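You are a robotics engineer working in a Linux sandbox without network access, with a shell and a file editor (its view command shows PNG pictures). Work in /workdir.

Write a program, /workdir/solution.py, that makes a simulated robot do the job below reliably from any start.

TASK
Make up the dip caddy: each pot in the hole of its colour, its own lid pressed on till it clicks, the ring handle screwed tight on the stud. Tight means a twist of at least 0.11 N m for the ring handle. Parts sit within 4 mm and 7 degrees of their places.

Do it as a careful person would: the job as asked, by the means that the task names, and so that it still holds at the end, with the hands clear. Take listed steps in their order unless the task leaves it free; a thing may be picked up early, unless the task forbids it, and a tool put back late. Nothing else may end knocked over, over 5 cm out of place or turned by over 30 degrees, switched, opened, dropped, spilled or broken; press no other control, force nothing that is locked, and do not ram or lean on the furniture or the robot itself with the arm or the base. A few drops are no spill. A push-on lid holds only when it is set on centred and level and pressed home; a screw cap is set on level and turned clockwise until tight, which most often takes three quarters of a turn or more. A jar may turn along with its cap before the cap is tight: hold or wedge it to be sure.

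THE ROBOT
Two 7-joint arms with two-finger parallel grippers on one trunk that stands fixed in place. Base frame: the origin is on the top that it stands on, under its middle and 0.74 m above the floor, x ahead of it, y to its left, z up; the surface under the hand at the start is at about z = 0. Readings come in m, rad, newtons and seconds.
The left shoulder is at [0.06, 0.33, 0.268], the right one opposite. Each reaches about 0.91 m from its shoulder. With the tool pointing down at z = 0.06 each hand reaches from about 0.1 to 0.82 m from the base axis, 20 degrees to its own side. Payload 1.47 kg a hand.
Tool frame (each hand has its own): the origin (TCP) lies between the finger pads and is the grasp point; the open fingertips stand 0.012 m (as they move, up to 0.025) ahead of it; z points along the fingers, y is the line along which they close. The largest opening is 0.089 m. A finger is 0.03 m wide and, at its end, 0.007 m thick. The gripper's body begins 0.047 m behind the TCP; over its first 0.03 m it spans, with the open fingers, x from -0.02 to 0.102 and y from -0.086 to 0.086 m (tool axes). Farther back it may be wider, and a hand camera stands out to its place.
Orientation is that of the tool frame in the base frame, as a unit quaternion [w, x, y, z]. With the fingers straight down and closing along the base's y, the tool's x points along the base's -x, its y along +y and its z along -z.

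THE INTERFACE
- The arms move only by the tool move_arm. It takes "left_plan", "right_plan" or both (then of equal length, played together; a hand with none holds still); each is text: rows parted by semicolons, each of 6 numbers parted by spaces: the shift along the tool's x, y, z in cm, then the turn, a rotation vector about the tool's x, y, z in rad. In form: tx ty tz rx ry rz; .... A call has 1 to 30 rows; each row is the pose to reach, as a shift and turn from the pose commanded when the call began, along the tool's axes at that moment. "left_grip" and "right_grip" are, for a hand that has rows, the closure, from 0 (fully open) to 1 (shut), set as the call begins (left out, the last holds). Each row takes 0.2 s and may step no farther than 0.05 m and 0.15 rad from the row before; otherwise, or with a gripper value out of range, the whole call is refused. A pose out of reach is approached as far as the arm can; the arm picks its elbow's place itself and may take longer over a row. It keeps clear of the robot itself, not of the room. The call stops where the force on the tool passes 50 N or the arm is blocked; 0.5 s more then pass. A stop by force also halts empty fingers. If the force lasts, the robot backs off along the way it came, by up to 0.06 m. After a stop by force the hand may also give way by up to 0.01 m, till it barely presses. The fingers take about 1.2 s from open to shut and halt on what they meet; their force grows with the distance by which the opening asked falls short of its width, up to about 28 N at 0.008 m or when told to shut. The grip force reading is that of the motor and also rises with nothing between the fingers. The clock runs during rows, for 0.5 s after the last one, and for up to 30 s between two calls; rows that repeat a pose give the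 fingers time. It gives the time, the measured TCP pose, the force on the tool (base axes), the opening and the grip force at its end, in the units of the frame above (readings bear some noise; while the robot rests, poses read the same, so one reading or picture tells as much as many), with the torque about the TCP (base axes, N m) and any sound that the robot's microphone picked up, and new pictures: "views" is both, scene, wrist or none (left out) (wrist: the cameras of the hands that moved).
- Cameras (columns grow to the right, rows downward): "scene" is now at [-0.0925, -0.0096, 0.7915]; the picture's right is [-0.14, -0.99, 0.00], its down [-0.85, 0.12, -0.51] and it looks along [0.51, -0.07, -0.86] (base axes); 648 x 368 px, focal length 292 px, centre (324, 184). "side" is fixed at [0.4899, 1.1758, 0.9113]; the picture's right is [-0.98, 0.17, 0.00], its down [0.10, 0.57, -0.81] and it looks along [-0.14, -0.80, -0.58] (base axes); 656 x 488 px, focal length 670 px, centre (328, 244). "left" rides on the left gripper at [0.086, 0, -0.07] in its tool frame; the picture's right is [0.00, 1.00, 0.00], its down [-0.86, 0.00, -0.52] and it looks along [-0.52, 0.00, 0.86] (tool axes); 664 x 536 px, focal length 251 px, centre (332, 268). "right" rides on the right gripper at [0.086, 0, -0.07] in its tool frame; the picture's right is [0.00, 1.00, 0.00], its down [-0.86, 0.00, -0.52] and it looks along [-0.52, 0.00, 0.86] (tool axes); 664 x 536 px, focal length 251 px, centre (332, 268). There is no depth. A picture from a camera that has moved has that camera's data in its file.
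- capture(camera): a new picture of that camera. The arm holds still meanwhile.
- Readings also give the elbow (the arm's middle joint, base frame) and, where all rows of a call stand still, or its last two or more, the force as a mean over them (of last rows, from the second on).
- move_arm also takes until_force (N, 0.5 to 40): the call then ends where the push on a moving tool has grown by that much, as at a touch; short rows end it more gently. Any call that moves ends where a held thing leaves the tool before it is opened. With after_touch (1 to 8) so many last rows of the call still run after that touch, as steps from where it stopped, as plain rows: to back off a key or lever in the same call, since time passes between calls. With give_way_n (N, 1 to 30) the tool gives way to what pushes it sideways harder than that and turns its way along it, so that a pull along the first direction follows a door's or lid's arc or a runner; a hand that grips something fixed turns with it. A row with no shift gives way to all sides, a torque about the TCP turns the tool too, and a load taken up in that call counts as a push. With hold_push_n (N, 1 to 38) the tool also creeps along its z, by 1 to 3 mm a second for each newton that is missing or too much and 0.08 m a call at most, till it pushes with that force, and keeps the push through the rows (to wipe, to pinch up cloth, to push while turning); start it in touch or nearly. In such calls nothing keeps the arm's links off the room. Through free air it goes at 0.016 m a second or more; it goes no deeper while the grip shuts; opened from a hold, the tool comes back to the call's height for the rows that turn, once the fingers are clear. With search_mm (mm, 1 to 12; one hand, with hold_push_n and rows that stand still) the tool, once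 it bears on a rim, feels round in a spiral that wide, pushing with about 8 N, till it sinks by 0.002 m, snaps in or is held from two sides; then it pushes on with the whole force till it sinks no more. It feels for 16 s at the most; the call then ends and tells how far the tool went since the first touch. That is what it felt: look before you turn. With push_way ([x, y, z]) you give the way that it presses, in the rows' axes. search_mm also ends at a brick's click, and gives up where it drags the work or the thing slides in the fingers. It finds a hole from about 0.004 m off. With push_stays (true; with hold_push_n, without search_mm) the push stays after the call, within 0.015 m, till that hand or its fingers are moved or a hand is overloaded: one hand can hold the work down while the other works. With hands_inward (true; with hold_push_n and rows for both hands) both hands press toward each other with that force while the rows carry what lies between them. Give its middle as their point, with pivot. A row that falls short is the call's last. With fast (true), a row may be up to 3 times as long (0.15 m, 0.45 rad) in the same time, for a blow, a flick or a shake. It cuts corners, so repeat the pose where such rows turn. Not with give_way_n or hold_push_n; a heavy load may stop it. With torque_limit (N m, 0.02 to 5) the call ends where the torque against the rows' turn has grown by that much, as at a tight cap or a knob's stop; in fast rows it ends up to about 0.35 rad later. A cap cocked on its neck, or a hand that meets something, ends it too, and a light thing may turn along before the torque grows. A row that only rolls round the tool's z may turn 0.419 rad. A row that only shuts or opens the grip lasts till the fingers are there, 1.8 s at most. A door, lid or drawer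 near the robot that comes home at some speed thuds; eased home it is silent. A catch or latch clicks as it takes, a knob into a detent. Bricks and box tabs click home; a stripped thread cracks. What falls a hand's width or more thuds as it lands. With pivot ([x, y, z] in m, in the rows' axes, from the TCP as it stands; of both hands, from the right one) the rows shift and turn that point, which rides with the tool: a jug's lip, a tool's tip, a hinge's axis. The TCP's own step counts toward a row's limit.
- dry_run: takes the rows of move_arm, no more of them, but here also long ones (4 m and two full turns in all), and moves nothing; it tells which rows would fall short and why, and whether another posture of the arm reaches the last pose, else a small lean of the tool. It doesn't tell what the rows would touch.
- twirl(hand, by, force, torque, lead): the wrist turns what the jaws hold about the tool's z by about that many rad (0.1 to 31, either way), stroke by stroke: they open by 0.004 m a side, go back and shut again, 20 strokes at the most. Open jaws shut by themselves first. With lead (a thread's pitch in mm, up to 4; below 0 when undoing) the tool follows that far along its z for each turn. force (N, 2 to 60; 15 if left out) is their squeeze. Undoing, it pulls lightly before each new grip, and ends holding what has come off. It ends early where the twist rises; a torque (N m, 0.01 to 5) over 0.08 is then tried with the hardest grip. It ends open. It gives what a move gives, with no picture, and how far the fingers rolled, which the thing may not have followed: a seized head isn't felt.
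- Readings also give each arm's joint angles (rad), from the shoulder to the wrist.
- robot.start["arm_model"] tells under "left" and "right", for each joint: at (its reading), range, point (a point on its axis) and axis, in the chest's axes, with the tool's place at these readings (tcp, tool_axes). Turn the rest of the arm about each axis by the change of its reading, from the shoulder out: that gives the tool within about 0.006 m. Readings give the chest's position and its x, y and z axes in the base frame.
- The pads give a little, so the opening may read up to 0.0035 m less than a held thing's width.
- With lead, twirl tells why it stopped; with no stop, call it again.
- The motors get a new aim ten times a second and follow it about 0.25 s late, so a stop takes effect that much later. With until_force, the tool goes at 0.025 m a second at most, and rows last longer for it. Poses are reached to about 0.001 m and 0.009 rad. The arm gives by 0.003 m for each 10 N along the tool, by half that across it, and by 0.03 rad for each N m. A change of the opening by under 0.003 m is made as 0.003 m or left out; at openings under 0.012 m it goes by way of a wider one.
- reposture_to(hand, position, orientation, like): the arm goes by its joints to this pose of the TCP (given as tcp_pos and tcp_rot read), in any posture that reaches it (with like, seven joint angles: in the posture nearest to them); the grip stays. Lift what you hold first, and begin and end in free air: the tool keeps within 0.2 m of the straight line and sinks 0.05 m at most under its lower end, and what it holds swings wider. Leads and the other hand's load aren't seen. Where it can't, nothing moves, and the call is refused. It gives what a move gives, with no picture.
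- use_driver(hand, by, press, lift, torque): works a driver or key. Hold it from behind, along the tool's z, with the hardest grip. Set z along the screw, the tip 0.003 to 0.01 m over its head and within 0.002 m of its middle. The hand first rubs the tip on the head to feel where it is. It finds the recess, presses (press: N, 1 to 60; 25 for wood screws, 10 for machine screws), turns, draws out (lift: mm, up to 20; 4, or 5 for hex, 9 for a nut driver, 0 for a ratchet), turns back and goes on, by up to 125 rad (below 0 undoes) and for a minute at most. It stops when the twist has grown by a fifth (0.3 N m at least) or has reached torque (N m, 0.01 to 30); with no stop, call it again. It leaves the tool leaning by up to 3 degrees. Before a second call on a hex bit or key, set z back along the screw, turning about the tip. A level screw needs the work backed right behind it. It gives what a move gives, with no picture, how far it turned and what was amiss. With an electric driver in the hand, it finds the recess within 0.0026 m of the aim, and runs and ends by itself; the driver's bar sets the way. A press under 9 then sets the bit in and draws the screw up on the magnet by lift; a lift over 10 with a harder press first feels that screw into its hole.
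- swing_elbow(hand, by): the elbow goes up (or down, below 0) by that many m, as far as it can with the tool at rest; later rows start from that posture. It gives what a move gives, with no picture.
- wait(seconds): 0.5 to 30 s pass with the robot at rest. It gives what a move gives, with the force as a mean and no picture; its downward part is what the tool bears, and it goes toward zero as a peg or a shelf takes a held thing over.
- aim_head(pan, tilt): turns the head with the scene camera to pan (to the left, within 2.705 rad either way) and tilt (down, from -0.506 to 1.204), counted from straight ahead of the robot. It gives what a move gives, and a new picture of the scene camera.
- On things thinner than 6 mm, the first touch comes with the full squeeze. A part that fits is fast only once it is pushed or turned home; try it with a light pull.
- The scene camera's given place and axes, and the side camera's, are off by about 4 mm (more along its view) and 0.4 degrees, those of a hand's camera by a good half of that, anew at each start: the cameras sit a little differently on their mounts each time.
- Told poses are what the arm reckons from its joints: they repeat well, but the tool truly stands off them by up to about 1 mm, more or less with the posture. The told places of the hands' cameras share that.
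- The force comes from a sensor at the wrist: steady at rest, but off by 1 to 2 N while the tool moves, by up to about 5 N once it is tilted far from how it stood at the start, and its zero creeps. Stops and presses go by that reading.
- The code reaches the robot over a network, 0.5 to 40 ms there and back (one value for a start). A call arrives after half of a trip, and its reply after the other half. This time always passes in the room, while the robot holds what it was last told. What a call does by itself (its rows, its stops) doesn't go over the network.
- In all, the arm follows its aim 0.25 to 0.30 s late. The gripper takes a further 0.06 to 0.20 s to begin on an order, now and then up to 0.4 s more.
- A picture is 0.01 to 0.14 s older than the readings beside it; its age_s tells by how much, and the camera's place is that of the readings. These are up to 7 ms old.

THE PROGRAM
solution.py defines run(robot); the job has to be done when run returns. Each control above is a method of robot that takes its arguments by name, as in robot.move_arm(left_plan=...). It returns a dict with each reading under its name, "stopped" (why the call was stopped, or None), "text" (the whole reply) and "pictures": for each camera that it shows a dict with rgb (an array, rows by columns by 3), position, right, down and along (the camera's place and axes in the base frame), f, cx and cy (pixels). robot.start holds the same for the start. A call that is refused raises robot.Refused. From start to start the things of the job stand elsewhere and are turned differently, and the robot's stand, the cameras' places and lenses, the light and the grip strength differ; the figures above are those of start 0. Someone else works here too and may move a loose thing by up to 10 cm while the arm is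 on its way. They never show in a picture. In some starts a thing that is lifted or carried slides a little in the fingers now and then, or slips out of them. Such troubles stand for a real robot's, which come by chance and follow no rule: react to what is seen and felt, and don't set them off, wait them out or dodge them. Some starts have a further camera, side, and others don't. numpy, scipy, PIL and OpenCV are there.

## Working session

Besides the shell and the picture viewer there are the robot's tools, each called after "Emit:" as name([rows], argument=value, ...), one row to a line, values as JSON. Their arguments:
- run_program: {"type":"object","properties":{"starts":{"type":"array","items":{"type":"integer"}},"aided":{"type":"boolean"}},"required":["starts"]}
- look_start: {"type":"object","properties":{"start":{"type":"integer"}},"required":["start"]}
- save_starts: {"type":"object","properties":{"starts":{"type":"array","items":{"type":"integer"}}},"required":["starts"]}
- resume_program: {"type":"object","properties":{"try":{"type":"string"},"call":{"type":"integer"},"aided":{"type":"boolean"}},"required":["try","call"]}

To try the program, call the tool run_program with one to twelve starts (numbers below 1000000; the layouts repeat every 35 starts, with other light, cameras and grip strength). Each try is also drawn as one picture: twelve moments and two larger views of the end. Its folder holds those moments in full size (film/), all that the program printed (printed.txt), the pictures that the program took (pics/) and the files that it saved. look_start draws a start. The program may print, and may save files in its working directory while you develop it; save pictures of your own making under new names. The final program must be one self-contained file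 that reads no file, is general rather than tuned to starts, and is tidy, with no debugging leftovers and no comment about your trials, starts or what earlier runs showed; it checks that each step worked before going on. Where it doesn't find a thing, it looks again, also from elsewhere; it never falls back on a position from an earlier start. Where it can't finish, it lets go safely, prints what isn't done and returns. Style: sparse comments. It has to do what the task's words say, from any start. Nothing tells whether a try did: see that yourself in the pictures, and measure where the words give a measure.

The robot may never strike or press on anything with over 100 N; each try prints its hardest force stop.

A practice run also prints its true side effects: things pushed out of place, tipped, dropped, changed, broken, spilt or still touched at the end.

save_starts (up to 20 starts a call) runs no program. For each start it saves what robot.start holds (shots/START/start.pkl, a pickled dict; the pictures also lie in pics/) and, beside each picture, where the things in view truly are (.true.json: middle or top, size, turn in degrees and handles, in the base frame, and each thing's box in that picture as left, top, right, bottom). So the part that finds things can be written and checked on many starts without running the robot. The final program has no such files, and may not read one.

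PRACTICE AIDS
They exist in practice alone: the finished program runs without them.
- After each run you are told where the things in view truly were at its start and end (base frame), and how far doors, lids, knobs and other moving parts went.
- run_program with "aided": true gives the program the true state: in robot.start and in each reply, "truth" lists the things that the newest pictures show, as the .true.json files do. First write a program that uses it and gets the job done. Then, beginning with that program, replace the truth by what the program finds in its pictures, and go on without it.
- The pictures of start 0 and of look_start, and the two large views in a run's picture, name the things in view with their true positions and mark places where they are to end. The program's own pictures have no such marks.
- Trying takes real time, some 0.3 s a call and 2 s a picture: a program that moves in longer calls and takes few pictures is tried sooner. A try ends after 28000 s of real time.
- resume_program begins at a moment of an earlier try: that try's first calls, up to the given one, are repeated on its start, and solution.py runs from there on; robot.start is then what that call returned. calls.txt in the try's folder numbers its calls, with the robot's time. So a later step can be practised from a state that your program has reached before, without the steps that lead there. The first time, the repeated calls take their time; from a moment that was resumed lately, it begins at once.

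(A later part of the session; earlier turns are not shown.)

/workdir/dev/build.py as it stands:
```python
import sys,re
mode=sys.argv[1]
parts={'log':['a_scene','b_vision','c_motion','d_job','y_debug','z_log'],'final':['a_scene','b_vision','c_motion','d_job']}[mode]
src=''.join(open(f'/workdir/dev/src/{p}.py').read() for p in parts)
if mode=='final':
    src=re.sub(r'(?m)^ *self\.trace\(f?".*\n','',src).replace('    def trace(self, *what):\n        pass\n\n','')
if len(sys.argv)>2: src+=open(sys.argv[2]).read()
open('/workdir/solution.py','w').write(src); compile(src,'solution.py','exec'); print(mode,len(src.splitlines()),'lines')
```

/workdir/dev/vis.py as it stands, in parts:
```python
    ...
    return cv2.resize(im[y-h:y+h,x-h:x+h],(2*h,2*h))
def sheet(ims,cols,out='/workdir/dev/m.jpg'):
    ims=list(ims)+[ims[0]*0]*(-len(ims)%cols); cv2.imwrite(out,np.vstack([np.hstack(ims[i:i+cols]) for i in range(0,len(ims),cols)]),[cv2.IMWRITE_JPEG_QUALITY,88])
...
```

Emit:
run_program(starts=[4042], aided=true)

```text
start 4042: the program ran to its end; ended at 168 s after 110 calls; force stops 0; side effects: none; picture: runs/060_start4042/film.png
truly, at the start (base frame, m): black dip caddy middle [0.328, 0.272, 0.019], turned -84.0 degrees; garlic dip pot middle [0.484, 0.671, 0.02], turned -172.0 degrees; hot dip pot middle [0.113, 0.455, 0.02], turned 119.0 degrees; herb dip pot middle [0.389, 0.547, 0.02], turned -85.0 degrees; almond dip pot middle [0.246, 0.594, 0.02], turned -166.0 degrees; gravy dip pot middle [0.221, 0.507, 0.02], turned -77.0 degrees; mustard dip pot middle [0.34, 0.47, 0.02], turned -99.0 degrees; white dip lid middle [0.35, 0.019, 0.005], turned -7.0 degrees; red dip lid middle [0.245, 0.045, 0.005], turned -110.0 degrees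; green dip lid middle [0.337, -0.101, 0.005], turned 157.0 degrees; orange dip lid middle [0.537, -0.114, 0.005], turned 104.0 degrees; brown dip lid middle [0.155, 0.054, 0.005], turned 144.0 degrees; yellow dip lid middle [0.095, -0.046, 0.005], turned -84.0 degrees; ring handle middle [0.483, -0.023, 0.01], turned -89.0 degrees; leaflet middle [0.597, 0.318, 0.133], turned -92.0 degrees
truly, at the end (base frame, m): black dip caddy middle [0.328, 0.272, 0.019], turned -84.0 degrees; garlic dip pot middle [0.484, 0.671, 0.02], turned -172.0 degrees; hot dip pot middle [0.32, 0.633, 0.02], turned 98.0 degrees; herb dip pot middle [0.441, 0.593, 0.02], turned -89.0 degrees; almond dip pot middle [0.246, 0.594, 0.02], turned -166.0 degrees; gravy dip pot middle [0.221, 0.507, 0.02], turned -77.0 degrees; mustard dip pot middle [0.34, 0.47, 0.02], turned -99.0 degrees; white dip lid middle [0.35, 0.019, 0.005], turned -7.0 degrees; red dip lid middle [0.245, 0.045, 0.005], turned -110.0 degrees; green dip lid middle [0.337, -0.101, 0.005], turned 157.0 degrees; orange dip lid middle [0.537, -0.114, 0.005], turned 104.0 degrees; brown dip lid middle [0.155, 0.054, 0.005], turned 144.0 degrees; yellow dip lid middle [0.095, -0.046, 0.005], turned -84.0 degrees; ring handle middle [0.483, -0.023, 0.01], turned -89.0 degrees
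red load None foot [0.32  0.632 0.   ] took 13
green load None foot [0.441 0.591 0.   ] took 15
```

```bash
cd /workdir && python3 dev/build.py final && python3 dev/lint.py; cp solution.py dev/final_v4.py; rm -rf dev/src_bak10; cp -r dev/src dev/src_bak10; diff dev/final_v3.py solution.py
```

```text
final 1791 lines
long [] trailing []
unused def __str__
attrs never read set()
suspicious []
374,383c374,375
<     def __init__(self, camera, data, mount):
<         self.camera = camera
<         rgb = data["rgb"].astype(np.float32)
<         some = rgb[:400:3, ::3].reshape(-1, 3) + 1
<         hue, table = some / some.mean(1, keepdims=True), np.array([1.04, 1.02, 0.94])
<         for tolerance in (0.08, 0.04):
<             pale = (np.abs(hue - table / table.mean()).max(1) < tolerance) & (some.mean(1) > 110)
<             table = np.median(some[pale], axis=0) if pale.sum() > 100 else 170 * table / table.mean()
<         self.rgb, self.ceiling = rgb / table.astype(np.float32), 254 / table
<         self.field = edge_field(self.rgb)
---
>     def __init__(self, camera, data, mount, usual_table=None):
>         self.camera, self.rgb = camera, data["rgb"].astype(np.float32)
387a380,398
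>         self.table = self.colour_like(self.colour_ahead() if usual_table is None else usual_table)
>         self.rgb, self.ceiling = self.rgb / self.table, 254 / self.table
>         self.field = edge_field(self.rgb)
> 
>     def colour_ahead(self):
>         """The main bright colour between the arms, which in a view from high up is the table's."""
>         uv = self.project(level_grid((0.28, 0), (0.25, 0.4), 0.01, 0))
>         shown = self.pixels(uv)[uv[..., 1] < 300]
>         return np.median(shown[shown.mean(1) >= np.nanpercentile(shown.mean(1), 30)], axis=0)
> 
>     def colour_like(self, usual):
>         """The middling colour of the bright pixels that have about the hue of a given colour."""
>         some = self.rgb[:400:3, ::3].reshape(-1, 3) + 1
>         some = some[some.mean(1) > min(0.7 * usual.mean(), 110)]
>         hue, colour = some / some.mean(1, keepdims=True), usual
>         for _ in range(2):
>             alike = np.abs(hue - colour / colour.mean()).max(1) < 0.04
>             colour = np.median(some[alike], axis=0) if alike.sum() > 100 else colour
>         return colour
711a723
>             taken = [other.foot for other in parts if other.done and other.kind == part.kind and other is not part]
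713c725,726
<                     for seen in sightings if seen.part.kind == part.kind and (part.upset or not seen.part.lying)}
---
>                     for seen in sightings if seen.part.kind == part.kind and (part.upset or not seen.part.lying)
>                     and not any(near(seen, foot) for foot in taken)}
722c735
<                 options.append((sum(weights[seen] for seen in group) / 4 ** misses, odds[best], part, best))
---
>                 options.append((sum(weights[seen] for seen in group) * 0.25 ** misses, odds[best], part, best))
735a749
>         self.table_colours = {}
739c753,756
<         return Picture(camera, self.link.call("capture", camera=camera)["pictures"][camera], self.mounts[camera])
---
>         data = self.link.call("capture", camera=camera)["pictures"][camera]
>         picture = Picture(camera, data, self.mounts[camera], self.table_colours.get(camera))
>         self.table_colours.setdefault(camera, picture.table)
>         return picture
1526a1544
>         """Sets the load down on one of the targets, or on a second one if it does not meet the table at the first."""
1528,1533c1546,1554
<         spot = self.carry(arm, targets)
<         self.eyes.look(arm)
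<         heading = arm.state[3]
<         state = state_for(spot, arm.load_foot, heading, arm.load_pitch)
<         if not arm.lower(raised(state, -0.012), 2.5) or arm.position[2] > state[2] + 0.014:
<             raise Trouble(f"{part} did not come down on the table")
---
>         for last in (False, True):
>             spot = self.carry(arm, targets)
>             self.eyes.look(arm)
>             heading = arm.state[3]
>             state = state_for(spot, arm.load_foot, heading, arm.load_pitch)
>             if (arm.lower(raised(state, -0.012), 2.5) and arm.position[2] < state[2] + 0.014) or last:
>                 break
>             arm.slide(self.over(state))
>             targets = [target for target in targets if np.linalg.norm(target[0] - spot) > 0.05]
```

Emit:
run_program(starts=[1036,1037,1038,1039,1040,1041,1042,1043,1044,1045,1046,1047], aided=false)

```text
start 1036: the program ran to its end; ended at 693 s after 428 calls; force stops 0; side effects: none; picture: runs/061_start1036/film.png
truly, at the start (base frame, m): black dip caddy middle [0.317, 0.16, 0.019], turned -93.0 degrees; garlic dip pot middle [0.121, 0.165, 0.02], turned -154.0 degrees; hot dip pot middle [0.363, 0.352, 0.02], turned -155.0 degrees; herb dip pot middle [0.446, 0.445, 0.02], turned 110.0 degrees; almond dip pot middle [0.373, 0.564, 0.02], turned -91.0 degrees; gravy dip pot middle [0.112, 0.472, 0.02], turned 159.0 degrees; mustard dip pot middle [0.202, 0.468, 0.02], turned -122.0 degrees; white dip lid middle [0.56, -0.299, 0.005], turned 174.0 degrees; red dip lid middle [0.166, -0.078, 0.005], turned -45.0 degrees; green dip lid middle [0.354, -0.255, 0.005], turned 125.0 degrees; orange dip lid middle [0.368, -0.166, 0.005], turned -105.0 degrees; brown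 dip lid middle [0.379, -0.064, 0.005], turned -61.0 degrees; yellow dip lid middle [0.179, -0.183, 0.005], turned 72.0 degrees; ring handle middle [0.579, -0.147, 0.01], turned 17.0 degrees; leaflet middle [0.549, 0.163, 0.133], turned -90.0 degrees
truly, at the end (base frame, m): black dip caddy middle [0.317, 0.159, 0.019], turned -93.0 degrees; garlic dip pot middle [0.366, 0.235, 0.026], turned -94.0 degrees; hot dip pot middle [0.363, 0.157, 0.026], turned 166.0 degrees; herb dip pot middle [0.358, 0.078, 0.026], turned 49.0 degrees; almond dip pot middle [0.279, 0.241, 0.026], turned -151.0 degrees; gravy dip pot middle [0.272, 0.161, 0.026], turned 37.0 degrees; mustard dip pot middle [0.27, 0.082, 0.026], turned 138.0 degrees; white dip lid middle [0.366, 0.235, 0.044], turned -166.0 degrees; red dip lid middle [0.363, 0.157, 0.044], turned -64.0 degrees; green dip lid middle [0.358, 0.078, 0.044], turned 166.0 degrees; orange dip lid middle [0.279, 0.241, 0.044], turned -65.0 degrees; brown dip lid middle [0.272, 0.161, 0.044], turned -63.0 degrees; yellow dip lid middle [0.27, 0.082, 0.044], turned 91.0 degrees; ring handle middle [0.317, 0.159, 0.088], turned -93.0 degrees
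The caddy is made up.

start 1037: the program ran to its end; ended at 653 s after 408 calls; force stops 0; side effects: none; picture: runs/061_start1037/film.png
truly, at the start (base frame, m): black dip caddy middle [0.202, 0.114, 0.019], turned 7.0 degrees; garlic dip pot middle [0.53, 0.489, 0.02], turned -130.0 degrees; hot dip pot middle [0.187, 0.291, 0.02], turned 142.0 degrees; herb dip pot middle [0.238, 0.4, 0.02], turned -129.0 degrees; almond dip pot middle [0.349, 0.486, 0.02], turned -102.0 degrees; gravy dip pot middle [0.398, 0.203, 0.02], turned 6.0 degrees; mustard dip pot middle [0.078, 0.472, 0.02], turned -98.0 degrees; white dip lid middle [0.106, -0.072, 0.005], turned 70.0 degrees; red dip lid middle [0.463, -0.12, 0.005], turned -36.0 degrees; green dip lid middle [0.32, -0.189, 0.005], turned -38.0 degrees; orange dip lid middle [0.502, -0.249, 0.005], turned -12.0 degrees; brown dip lid middle [0.202, -0.084, 0.005], turned -110.0 degrees; yellow dip lid middle [0.138, -0.218, 0.005], turned 23.0 degrees; ring handle middle [0.293, -0.062, 0.01], turned 157.0 degrees; leaflet middle [0.56, 0.155, 0.133], turned -93.0 degrees
truly, at the end (base frame, m): black dip caddy middle [0.202, 0.114, 0.019], turned 7.0 degrees; garlic dip pot middle [0.117, 0.147, 0.026], turned 150.0 degrees; hot dip pot middle [0.196, 0.158, 0.026], turned 102.0 degrees; herb dip pot middle [0.277, 0.167, 0.026], turned 171.0 degrees; almond dip pot middle [0.129, 0.06, 0.026], turned 138.0 degrees; gravy dip pot middle [0.207, 0.069, 0.026], turned -13.0 degrees; mustard dip pot middle [0.286, 0.078, 0.026], turned 121.0 degrees; white dip lid middle [0.117, 0.147, 0.044], turned 50.0 degrees; red dip lid middle [0.196, 0.158, 0.044], turned -37.0 degrees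; green dip lid middle [0.277, 0.167, 0.044], turned -19.0 degrees; orange dip lid middle [0.129, 0.06, 0.044], turned 49.0 degrees; brown dip lid middle [0.207, 0.069, 0.044], turned -70.0 degrees; yellow dip lid middle [0.286, 0.078, 0.044], turned 3.0 degrees; ring handle middle [0.202, 0.114, 0.088], turned 7.0 degrees
The caddy is made up.

start 1038: the program ran to its end; ended at 628 s after 396 calls; force stops 0; side effects: none; picture: runs/061_start1038/film.png
truly, at the start (base frame, m): black dip caddy middle [0.32, -0.143, 0.019], turned 0.0 degrees; garlic dip pot middle [0.253, 0.065, 0.02], turned -40.0 degrees; hot dip pot middle [0.421, 0.195, 0.02], turned -56.0 degrees; herb dip pot middle [0.26, 0.262, 0.02], turned -76.0 degrees; almond dip pot middle [0.375, 0.076, 0.02], turned -13.0 degrees; gravy dip pot middle [0.09, -0.06, 0.02], turned 96.0 degrees; mustard dip pot middle [0.107, 0.093, 0.02], turned -158.0 degrees; white dip lid middle [0.446, -0.287, 0.005], turned -90.0 degrees; green dip lid middle [0.316, -0.303, 0.005], turned 135.0 degrees; orange dip lid middle [0.249, -0.465, 0.005], turned 156.0 degrees; brown dip lid middle [0.425, -0.499, 0.005], turned -113.0 degrees; yellow dip lid middle [0.321, -0.667, 0.005], turned -161.0 degrees; ring handle middle [0.404, -0.398, 0.01], turned 77.0 degrees; leaflet middle [0.592, -0.132, 0.133], turned -92.0 degrees
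truly, at the end (base frame, m): black dip caddy middle [0.321, -0.144, 0.019], turned 0.0 degrees; garlic dip pot middle [0.242, -0.1, 0.026], turned -40.0 degrees; hot dip pot middle [0.322, -0.099, 0.026], turned -96.0 degrees; herb dip pot middle [0.402, -0.101, 0.026], turned -113.0 degrees; almond dip pot middle [0.242, -0.188, 0.026], turned -33.0 degrees; gravy dip pot middle [0.322, -0.189, 0.026], turned 114.0 degrees; white dip lid middle [0.242, -0.1, 0.044], turned 170.0 degrees; red dip lid middle [0.322, -0.099, 0.044], turned 112.0 degrees; green dip lid middle [0.402, -0.101, 0.044], turned 175.0 degrees; orange dip lid middle [0.242, -0.188, 0.044], turned -144.0 degrees; brown dip lid middle [0.322, -0.189, 0.044], turned -33.0 degrees; yellow dip lid middle [0.402, -0.189, 0.044], turned -81.0 degrees; ring handle middle [0.321, -0.144, 0.088], turned 0.0 degrees
The caddy is made up.

start 1039: the program ran to its end; ended at 641 s after 410 calls; force stops 0; side effects: none; picture: runs/061_start1039/film.png
truly, at the start (base frame, m): black dip caddy middle [0.29, -0.25, 0.019], turned -90.0 degrees; garlic dip pot middle [0.238, 0.089, 0.02], turned 63.0 degrees; hot dip pot middle [0.508, 0.046, 0.02], turned 22.0 degrees; herb dip pot middle [0.413, 0.066, 0.02], turned -3.0 degrees; almond dip pot middle [0.297, -0.025, 0.02], turned -139.0 degrees; gravy dip pot middle [0.391, 0.138, 0.02], turned 89.0 degrees; mustard dip pot middle [0.14, -0.063, 0.02], turned -100.0 degrees; white dip lid middle [0.409, -0.051, 0.005], turned 124.0 degrees; red dip lid middle [0.242, -0.757, 0.005], turned 2.0 degrees; green dip lid middle [0.082, -0.52, 0.005], turned -70.0 degrees; orange dip lid middle [0.418, -0.477, 0.005],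 turned -35.0 degrees; brown dip lid middle [0.218, -0.51, 0.005], turned 31.0 degrees; yellow dip lid middle [0.323, -0.477, 0.005], turned -106.0 degrees; ring handle middle [0.167, -0.634, 0.01], turned -98.0 degrees; leaflet middle [0.593, -0.222, 0.133], turned -89.0 degrees
truly, at the end (base frame, m): black dip caddy middle [0.29, -0.25, 0.019], turned -90.0 degrees; garlic dip pot middle [0.334, -0.169, 0.026], turned 63.0 degrees; hot dip pot middle [0.335, -0.249, 0.026], turned -38.0 degrees; herb dip pot middle [0.335, -0.329, 0.026], turned -63.0 degrees; almond dip pot middle [0.247, -0.171, 0.026], turned -139.0 degrees; gravy dip pot middle [0.247, -0.248, 0.026], turned 51.0 degrees; mustard dip pot middle [0.247, -0.329, 0.026], turned -160.0 degrees; white dip lid middle [0.334, -0.169, 0.044], turned 104.0 degrees; red dip lid middle [0.335, -0.249, 0.044], turned 102.0 degrees; green dip lid middle [0.335, -0.329, 0.044], turned 9.0 degrees; orange dip lid middle [0.247, -0.171, 0.044], turned 44.0 degrees; brown dip lid middle [0.247, -0.248, 0.044], turned 113.0 degrees; yellow dip lid middle [0.247, -0.329, 0.044], turned -67.0 degrees; ring handle middle [0.29, -0.25, 0.088], turned -90.0 degrees
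372 s: the fingers did not shut on the orange lid
376 s: the orange lid is not where it was
The caddy is made up.

start 1040: the program ran to its end; ended at 659 s after 567 calls; force stops 0; side effects: none; picture: runs/061_start1040/film.png
truly, at the start (base frame, m): black dip caddy middle [0.329, -0.045, 0.019], turned -89.0 degrees; garlic dip pot middle [0.37, 0.195, 0.02], turned 64.0 degrees; hot dip pot middle [0.138, -0.023, 0.02], turned -52.0 degrees; herb dip pot middle [0.105, 0.202, 0.02], turned -114.0 degrees; almond dip pot middle [0.187, 0.275, 0.02], turned 71.0 degrees; gravy dip pot middle [0.159, 0.12, 0.02], turned -8.0 degrees; mustard dip pot middle [0.335, 0.336, 0.02], turned 72.0 degrees; white dip lid middle [0.303, -0.402, 0.005], turned 23.0 degrees; red dip lid middle [0.509, -0.386, 0.005], turned 11.0 degrees; green dip lid middle [0.145, -0.249, 0.005], turned 105.0 degrees; orange dip lid middle [0.414, -0.557, 0.005], turned 94.0 degrees; brown dip lid middle [0.328, -0.263, 0.005], turned -168.0 degrees; yellow dip lid middle [0.201, -0.39, 0.005], turned 65.0 degrees; ring handle middle [0.362, -0.419, 0.011], turned -54.0 degrees; leaflet middle [0.597, -0.09, 0.133], turned -92.0 degrees
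truly, at the end (base frame, m): black dip caddy middle [0.329, -0.045, 0.019], turned -89.0 degrees; garlic dip pot middle [0.374, 0.034, 0.026], turned 44.0 degrees; hot dip pot middle [0.374, -0.046, 0.026], turned -72.0 degrees; herb dip pot middle [0.372, -0.124, 0.026], turned -33.0 degrees; almond dip pot middle [0.285, 0.034, 0.026], turned 12.0 degrees; gravy dip pot middle [0.286, -0.047, 0.026], turned -28.0 degrees; mustard dip pot middle [0.287, -0.126, 0.026], turned 12.0 degrees; white dip lid middle [0.374, 0.034, 0.044], turned 103.0 degrees; red dip lid middle [0.374, -0.046, 0.044], turned 31.0 degrees; green dip lid middle [0.372, -0.124, 0.044], turned 104.0 degrees; orange dip lid middle [0.285, 0.034, 0.044], turned 174.0 degrees; brown dip lid middle [0.286, -0.047, 0.044], turned -149.0 degrees; yellow dip lid middle [0.287, -0.126, 0.044], turned 145.0 degrees; ring handle middle [0.329, -0.045, 0.088], turned -90.0 degrees
The caddy is made up.

start 1041: the program ran to its end; ended at 731 s after 462 calls; force stops 0; side effects: none; picture: runs/061_start1041/film.png
truly, at the start (base frame, m): black dip caddy middle [0.242, -0.036, 0.019], turned 92.0 degrees; garlic dip pot middle [0.462, 0.309, 0.02], turned -145.0 degrees; hot dip pot middle [0.406, -0.073, 0.02], turned -175.0 degrees; herb dip pot middle [0.279, 0.253, 0.02], turned -177.0 degrees; almond dip pot middle [0.264, 0.177, 0.02], turned 121.0 degrees; gravy dip pot middle [0.186, 0.26, 0.02], turned 72.0 degrees; mustard dip pot middle [0.423, 0.05, 0.02], turned 39.0 degrees; white dip lid middle [0.406, -0.209, 0.005], turned 133.0 degrees; red dip lid middle [0.218, -0.515, 0.005], turned -96.0 degrees; green dip lid middle [0.484, -0.331, 0.005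], turned -110.0 degrees; orange dip lid middle [0.301, -0.28, 0.005], turned -20.0 degrees; brown dip lid middle [0.573, -0.413, 0.005], turned 71.0 degrees; yellow dip lid middle [0.19, -0.252, 0.005], turned -111.0 degrees; ring handle middle [0.183, -0.406, 0.01], turned -101.0 degrees; leaflet middle [0.589, -0.022, 0.133], turned -88.0 degrees
truly, at the end (base frame, m): black dip caddy middle [0.242, -0.036, 0.019], turned 92.0 degrees; garlic dip pot middle [0.202, -0.117, 0.026], turned 134.0 degrees; almond dip pot middle [0.29, -0.115, 0.026], turned 101.0 degrees; white dip lid middle [0.202, -0.117, 0.044], turned 169.0 degrees; red dip lid middle [0.197, -0.038, 0.044], turned 24.0 degrees; green dip lid middle [0.196, 0.041, 0.044], turned -56.0 degrees; orange dip lid middle [0.29, -0.115, 0.044], turned 0.0 degrees; brown dip lid middle [0.286, -0.035, 0.044], turned 127.0 degrees; yellow dip lid middle [0.284, 0.044, 0.044], turned -70.0 degrees; ring handle middle [0.242, -0.036, 0.088], turned 92.0 degrees
333 s: the green lid slipped out of the fingers
The caddy is made up.

start 1042: the program ran to its end; ended at 731 s after 458 calls; force stops 0; side effects: none; picture: runs/061_start1042/film.png
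truly, at the start (base frame, m): black dip caddy middle [0.268, 0.155, 0.019], turned 176.0 degrees; garlic dip pot middle [0.313, 0.424, 0.02], turned -58.0 degrees; hot dip pot middle [0.222, 0.579, 0.02], turned -71.0 degrees; almond dip pot middle [0.351, 0.527, 0.02], turned -36.0 degrees; gravy dip pot middle [0.349, 0.329, 0.02], turned 59.0 degrees; mustard dip pot middle [0.399, 0.417, 0.02], turned 84.0 degrees; white dip lid middle [0.541, -0.113, 0.005], turned 176.0 degrees; red dip lid middle [0.551, -0.248, 0.005], turned 117.0 degrees; green dip lid middle [0.252, -0.075, 0.005], turned 114.0 degrees; orange dip lid middle [0.357, -0.223, 0.005], turned -46.0 degrees; brown dip lid middle [0.195, -0.198, 0.005], turned 175.0 degrees; yellow dip lid middle [0.258, -0.333, 0.005], turned 19.0 degrees; ring handle middle [0.403, -0.107, 0.01], turned 128.0 degrees; leaflet middle [0.586, 0.165, 0.133], turned -90.0 degrees
truly, at the end (base frame, m): black dip caddy middle [0.268, 0.155, 0.019], turned 176.0 degrees; herb dip pot middle [0.186, 0.116, 0.026], turned -91.0 degrees; mustard dip pot middle [0.193, 0.206, 0.026], turned 24.0 degrees; white dip lid middle [0.344, 0.103, 0.044], turned -145.0 degrees; red dip lid middle [0.265, 0.109, 0.044], turned 177.0 degrees; green dip lid middle [0.186, 0.116, 0.044], turned 133.0 degrees; orange dip lid middle [0.352, 0.192, 0.044], turned -27.0 degrees; brown dip lid middle [0.273, 0.198, 0.044], turned -165.0 degrees; yellow dip lid middle [0.193, 0.206, 0.044], turned 19.0 degrees; ring handle middle [0.268, 0.155, 0.088], turned -4.0 degrees
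275 s: the fingers did not shut on the white lid
293 s: the white lid is not where it was
The caddy is made up.

start 1043: the program ran to its end; ended at 648 s after 418 calls; force stops 0; side effects: none; picture: runs/061_start1043/film.png
truly, at the start (base frame, m): black dip caddy middle [0.29, 0.15, 0.019], turned -90.0 degrees; garlic dip pot middle [0.252, 0.511, 0.02], turned 171.0 degrees; hot dip pot middle [0.506, 0.479, 0.02], turned 60.0 degrees; herb dip pot middle [0.241, 0.361, 0.02], turned -76.0 degrees; gravy dip pot middle [0.365, 0.546, 0.02], turned 59.0 degrees; mustard dip pot middle [0.357, 0.451, 0.02], turned -22.0 degrees; white dip lid middle [0.17, -0.257, 0.005], turned 77.0 degrees; red dip lid middle [0.318, -0.121, 0.005], turned -98.0 degrees; green dip lid middle [0.128, 0.144, 0.005], turned 34.0 degrees; orange dip lid middle [0.441, -0.126, 0.005], turned 43.0 degrees; brown dip lid middle [0.336, -0.031, 0.005], turned -77.0 degrees; yellow dip lid middle [0.155, -0.05, 0.005], turned 143.0 degrees; ring handle middle [0.492, -0.265, 0.01], turned 43.0 degrees; leaflet middle [0.551, 0.162, 0.133], turned -97.0 degrees
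truly, at the end (base frame, m): black dip caddy middle [0.29, 0.15, 0.019], turned -90.0 degrees; garlic dip pot middle [0.334, 0.23, 0.026], turned 111.0 degrees; hot dip pot middle [0.333, 0.151, 0.026], turned 17.0 degrees; herb dip pot middle [0.335, 0.069, 0.026], turned -137.0 degrees; gravy dip pot middle [0.245, 0.15, 0.026], turned -16.0 degrees; mustard dip pot middle [0.245, 0.071, 0.026], turned -99.0 degrees; white dip lid middle [0.334, 0.23, 0.044], turned 141.0 degrees; red dip lid middle [0.333, 0.151, 0.044], turned -74.0 degrees; green dip lid middle [0.335, 0.069, 0.044], turned 54.0 degrees; orange dip lid middle [0.247, 0.23, 0.044], turned 62.0 degrees; brown dip lid middle [0.245, 0.15, 0.044], turned -57.0 degrees; yellow dip lid middle [0.245, 0.071, 0.044], turned 163.0 degrees; ring handle middle [0.29, 0.15, 0.088], turned -91.0 degrees
The caddy is made up.

start 1044: the program ran to its end; ended at 715 s after 558 calls; force stops 0; side effects: none; picture: runs/061_start1044/film.png
truly, at the start (base frame, m): black dip caddy middle [0.242, -0.028, 0.019], turned 91.0 degrees; garlic dip pot middle [0.036, 0.174, 0.02], turned 104.0 degrees; hot dip pot middle [0.119, 0.193, 0.02], turned -157.0 degrees; herb dip pot middle [0.346, 0.403, 0.02], turned -158.0 degrees; almond dip pot middle [0.32, 0.255, 0.02], turned -24.0 degrees; gravy dip pot middle [0.22, 0.217, 0.02], turned -173.0 degrees; mustard dip pot middle [0.513, 0.223, 0.02], turned 15.0 degrees; white dip lid middle [0.207, -0.446, 0.005], turned -62.0 degrees; red dip lid middle [0.3, -0.32, 0.005], turned -71.0 degrees; green dip lid middle [0.202, -0.342, 0.005], turned 142.0 degrees; orange dip lid middle [0.391, -0.338, 0.005], turned -38.0 degrees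; brown dip lid middle [0.354, -0.219, 0.005], turned 34.0 degrees; yellow dip lid middle [0.015, -0.197, 0.005], turned -29.0 degrees; ring handle middle [0.394, -0.467, 0.01], turned 80.0 degrees; leaflet middle [0.539, -0.045, 0.133], turned -93.0 degrees
truly, at the end (base frame, m): black dip caddy middle [0.242, -0.028, 0.019], turned 91.0 degrees; garlic dip pot middle [0.201, -0.108, 0.026], turned 145.0 degrees; hot dip pot middle [0.197, -0.029, 0.026], turned 144.0 degrees; herb dip pot middle [0.196, 0.05, 0.026], turned 121.0 degrees; almond dip pot middle [0.289, -0.106, 0.026], turned -64.0 degrees; gravy dip pot middle [0.288, -0.027, 0.026], turned 168.0 degrees; mustard dip pot middle [0.285, 0.052, 0.026], turned -126.0 degrees; white dip lid middle [0.201, -0.108, 0.044], turned 38.0 degrees; red dip lid middle [0.197, -0.029, 0.044], turned -31.0 degrees; green dip lid middle [0.196, 0.05, 0.044], turned -138.0 degrees; orange dip lid middle [0.289, -0.106, 0.044], turned 2.0 degrees; brown dip lid middle [0.288, -0.027, 0.044], turned 33.0 degrees; yellow dip lid middle [0.285, 0.052, 0.044], turned -70.0 degrees; ring handle middle [0.242, -0.028, 0.088], turned -89.0 degrees
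352 s: the fingers did not get round the red lid
356 s: the red lid is not where it was
The caddy is made up.

start 1045: the program ran to its end; ended at 669 s after 452 calls; force stops 0; side effects: none; picture: runs/061_start1045/film.png
truly, at the start (base frame, m): black dip caddy middle [0.265, -0.169, 0.019], turned -95.0 degrees; garlic dip pot middle [0.206, 0.099, 0.02], turned -155.0 degrees; hot dip pot middle [0.103, 0.064, 0.02], turned -31.0 degrees; herb dip pot middle [0.457, 0.074, 0.02], turned -76.0 degrees; almond dip pot middle [0.179, 0.227, 0.02], turned 107.0 degrees; gravy dip pot middle [0.094, -0.025, 0.02], turned 62.0 degrees; mustard dip pot middle [0.295, 0.054, 0.02], turned -78.0 degrees; white dip lid middle [0.09, -0.537, 0.005], turned -14.0 degrees; red dip lid middle [0.236, -0.664, 0.005], turned -5.0 degrees; green dip lid middle [0.306, -0.522, 0.005], turned 103.0 degrees; orange dip lid middle [0.094, -0.425, 0.005], turned 156.0 degrees; brown dip lid middle [0.076, -0.225, 0.005], turned 119.0 degrees; yellow dip lid middle [0.279, -0.401, 0.005], turned -92.0 degrees; ring handle middle [0.463, -0.554, 0.01], turned -67.0 degrees; leaflet middle [0.508, -0.275, 0.133], turned -88.0 degrees
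truly, at the end (base frame, m): black dip caddy middle [0.265, -0.169, 0.019], turned -95.0 degrees; garlic dip pot middle [0.316, -0.095, 0.026], turned -156.0 degrees; hot dip pot middle [0.31, -0.173, 0.026], turned -72.0 degrees; herb dip pot middle [0.303, -0.252, 0.026], turned -96.0 degrees; almond dip pot middle [0.227, -0.087, 0.026], turned 87.0 degrees; gravy dip pot middle [0.219, -0.166, 0.026], turned 62.0 degrees; mustard dip pot middle [0.215, -0.245, 0.026], turned -118.0 degrees; white dip lid middle [0.316, -0.095, 0.044], turned 106.0 degrees; red dip lid middle [0.31, -0.173, 0.044], turned 95.0 degrees; green dip lid middle [0.303, -0.252, 0.044], turned -177.0 degrees; orange dip lid middle [0.227, -0.087, 0.044], turned -84.0 degrees; brown dip lid middle [0.219, -0.166, 0.044], turned 79.0 degrees; yellow dip lid middle [0.215, -0.245, 0.044], turned -32.0 degrees; ring handle middle [0.265, -0.169, 0.088], turned 85.0 degrees
287 s: the fingers did not shut on the white lid
290 s: the white lid is not where it was
The caddy is made up.

start 1046: the program ran to its end; ended at 655 s after 422 calls; force stops 0; side effects: none; picture: runs/061_start1046/film.png
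truly, at the start (base frame, m): black dip caddy middle [0.227, 0.02, 0.019], turned 175.0 degrees; garlic dip pot middle [0.445, 0.379, 0.02], turned 70.0 degrees; hot dip pot middle [0.274, 0.222, 0.02], turned 20.0 degrees; herb dip pot middle [0.403, 0.235, 0.02], turned 174.0 degrees; almond dip pot middle [0.351, 0.449, 0.02], turned 75.0 degrees; gravy dip pot middle [0.298, 0.303, 0.02], turned 95.0 degrees; mustard dip pot middle [0.079, 0.214, 0.02], turned 70.0 degrees; white dip lid middle [0.423, 0.15, 0.005], turned -69.0 degrees; red dip lid middle [0.287, -0.275, 0.005], turned 66.0 degrees; green dip lid middle [0.113, -0.136, 0.005], turned -15.0 degrees; orange dip lid middle [0.025, -0.114, 0.005], turned 26.0 degrees; brown dip lid middle [0.398, -0.141, 0.005], turned -133.0 degrees; yellow dip lid middle [0.21, -0.16, 0.005], turned 169.0 degrees; ring handle middle [0.373, -0.323, 0.01], turned 176.0 degrees; leaflet middle [0.584, 0.028, 0.133], turned -91.0 degrees
truly, at the end (base frame, m): black dip caddy middle [0.227, 0.02, 0.019], turned 175.0 degrees; herb dip pot middle [0.143, -0.016, 0.026], turned 134.0 degrees; mustard dip pot middle [0.151, 0.073, 0.026], turned 69.0 degrees; white dip lid middle [0.302, -0.03, 0.044], turned -69.0 degrees; red dip lid middle [0.224, -0.025, 0.044], turned 107.0 degrees; green dip lid middle [0.143, -0.016, 0.044], turned -55.0 degrees; orange dip lid middle [0.311, 0.055, 0.044], turned 47.0 degrees; brown dip lid middle [0.233, 0.064, 0.044], turned -133.0 degrees; yellow dip lid middle [0.151, 0.073, 0.044], turned -171.0 degrees; ring handle middle [0.227, 0.02, 0.088], turned 175.0 degrees
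222 s: the yellow pot is not where it was
The caddy is made up.

start 1047: the program ran to its end; ended at 634 s after 396 calls; force stops 0; side effects: none; picture: runs/061_start1047/film.png
truly, at the start (base frame, m): black dip caddy middle [0.312, -0.224, 0.019], turned -89.0 degrees; garlic dip pot middle [0.097, -0.052, 0.02], turned -114.0 degrees; hot dip pot middle [0.261, 0.147, 0.02], turned -159.0 degrees; herb dip pot middle [0.354, 0.004, 0.02], turned 168.0 degrees; almond dip pot middle [0.423, 0.185, 0.02], turned 60.0 degrees; gravy dip pot middle [0.386, 0.078, 0.02], turned 9.0 degrees; mustard dip pot middle [0.113, -0.192, 0.02], turned -56.0 degrees; white dip lid middle [0.278, -0.423, 0.005], turned -41.0 degrees; red dip lid middle [0.31, -0.786, 0.005], turned -133.0 degrees; green dip lid middle [0.447, -0.463, 0.005], turned -100.0 degrees; orange dip lid middle [0.498, -0.643, 0.005], turned 75.0 degrees; brown dip lid middle [0.314, -0.553, 0.005], turned 21.0 degrees; yellow dip lid middle [0.091, -0.628, 0.005], turned 104.0 degrees; ring handle middle [0.298, -0.637, 0.01], turned 157.0 degrees; leaflet middle [0.582, -0.184, 0.133], turned -91.0 degrees
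truly, at the end (base frame, m): black dip caddy middle [0.313, -0.224, 0.019], turned -89.0 degrees; garlic dip pot middle [0.354, -0.145, 0.026], turned -94.0 degrees; hot dip pot middle [0.358, -0.224, 0.026], turned 161.0 degrees; herb dip pot middle [0.359, -0.303, 0.026], turned 129.0 degrees; almond dip pot middle [0.268, -0.144, 0.026], turned 20.0 degrees; gravy dip pot middle [0.268, -0.224, 0.026], turned -10.0 degrees; mustard dip pot middle [0.271, -0.304, 0.026], turned -116.0 degrees; white dip lid middle [0.354, -0.145, 0.044], turned 19.0 degrees; red dip lid middle [0.358, -0.224, 0.044], turned -33.0 degrees; green dip lid middle [0.359, -0.303, 0.044], turned -79.0 degrees; orange dip lid middle [0.268, -0.144, 0.044], turned 154.0 degrees; brown dip lid middle [0.268, -0.224, 0.044], turned 141.0 degrees; yellow dip lid middle [0.271, -0.304, 0.044], turned -156.0 degrees; ring handle middle [0.313, -0.224, 0.088], turned -89.0 degrees
The caddy is made up.
```

```bash
cd /workdir && cmp solution.py dev/final_v4.py && ls runs/061_start1036/film | tail -5; cat > /tmp/ends.py <<'E'
import cv2,glob,numpy as np,sys,os,json
ims=[]
for d in sorted(glob.glob(f'/workdir/runs/{sys.argv[1]}_*')):
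    fs=sorted(glob.glob(d+'/film/*.png')+glob.glob(d+'/film/*.jpg'))
    f=[x for x in fs if 'end' not in os.path.basename(x)][-1]
    im=cv2.imread(f); g=cv2.GaussianBlur(im,(0,0),3).astype(int)
    sat=((g.max(-1)-g.min(-1))>90)&(g[...,1]>g[...,2]+20)
    ys,xs=np.nonzero(sat); cy,cx=(int(np.median(ys)),int(np.median(xs))) if len(ys) else (im.shape[0]//2,im.shape[1]//2)
    im=cv2.copyMakeBorder(im,100,100,100,100,0)[cy+20:cy+180,cx:cx+200]
    im=cv2.resize(im,(450,360),interpolation=cv2.INTER_CUBIC); cv2.putText(im,d[-4:],(5,25),0,.8,(255,0,0),2); ims.append(im)
cv2.imwrite('/workdir/dev/m.jpg',np.vstack([np.hstack(ims[i:i+4]) for i in range(0,len(ims),4)]))
print(f)
E
python3 /tmp/ends.py 061
```

```text
07_280s.png
08_349s.png
09_433s.png
10_565s.png
11_693s.png
/workdir/runs/061_start1047/film/11_634s.png
```

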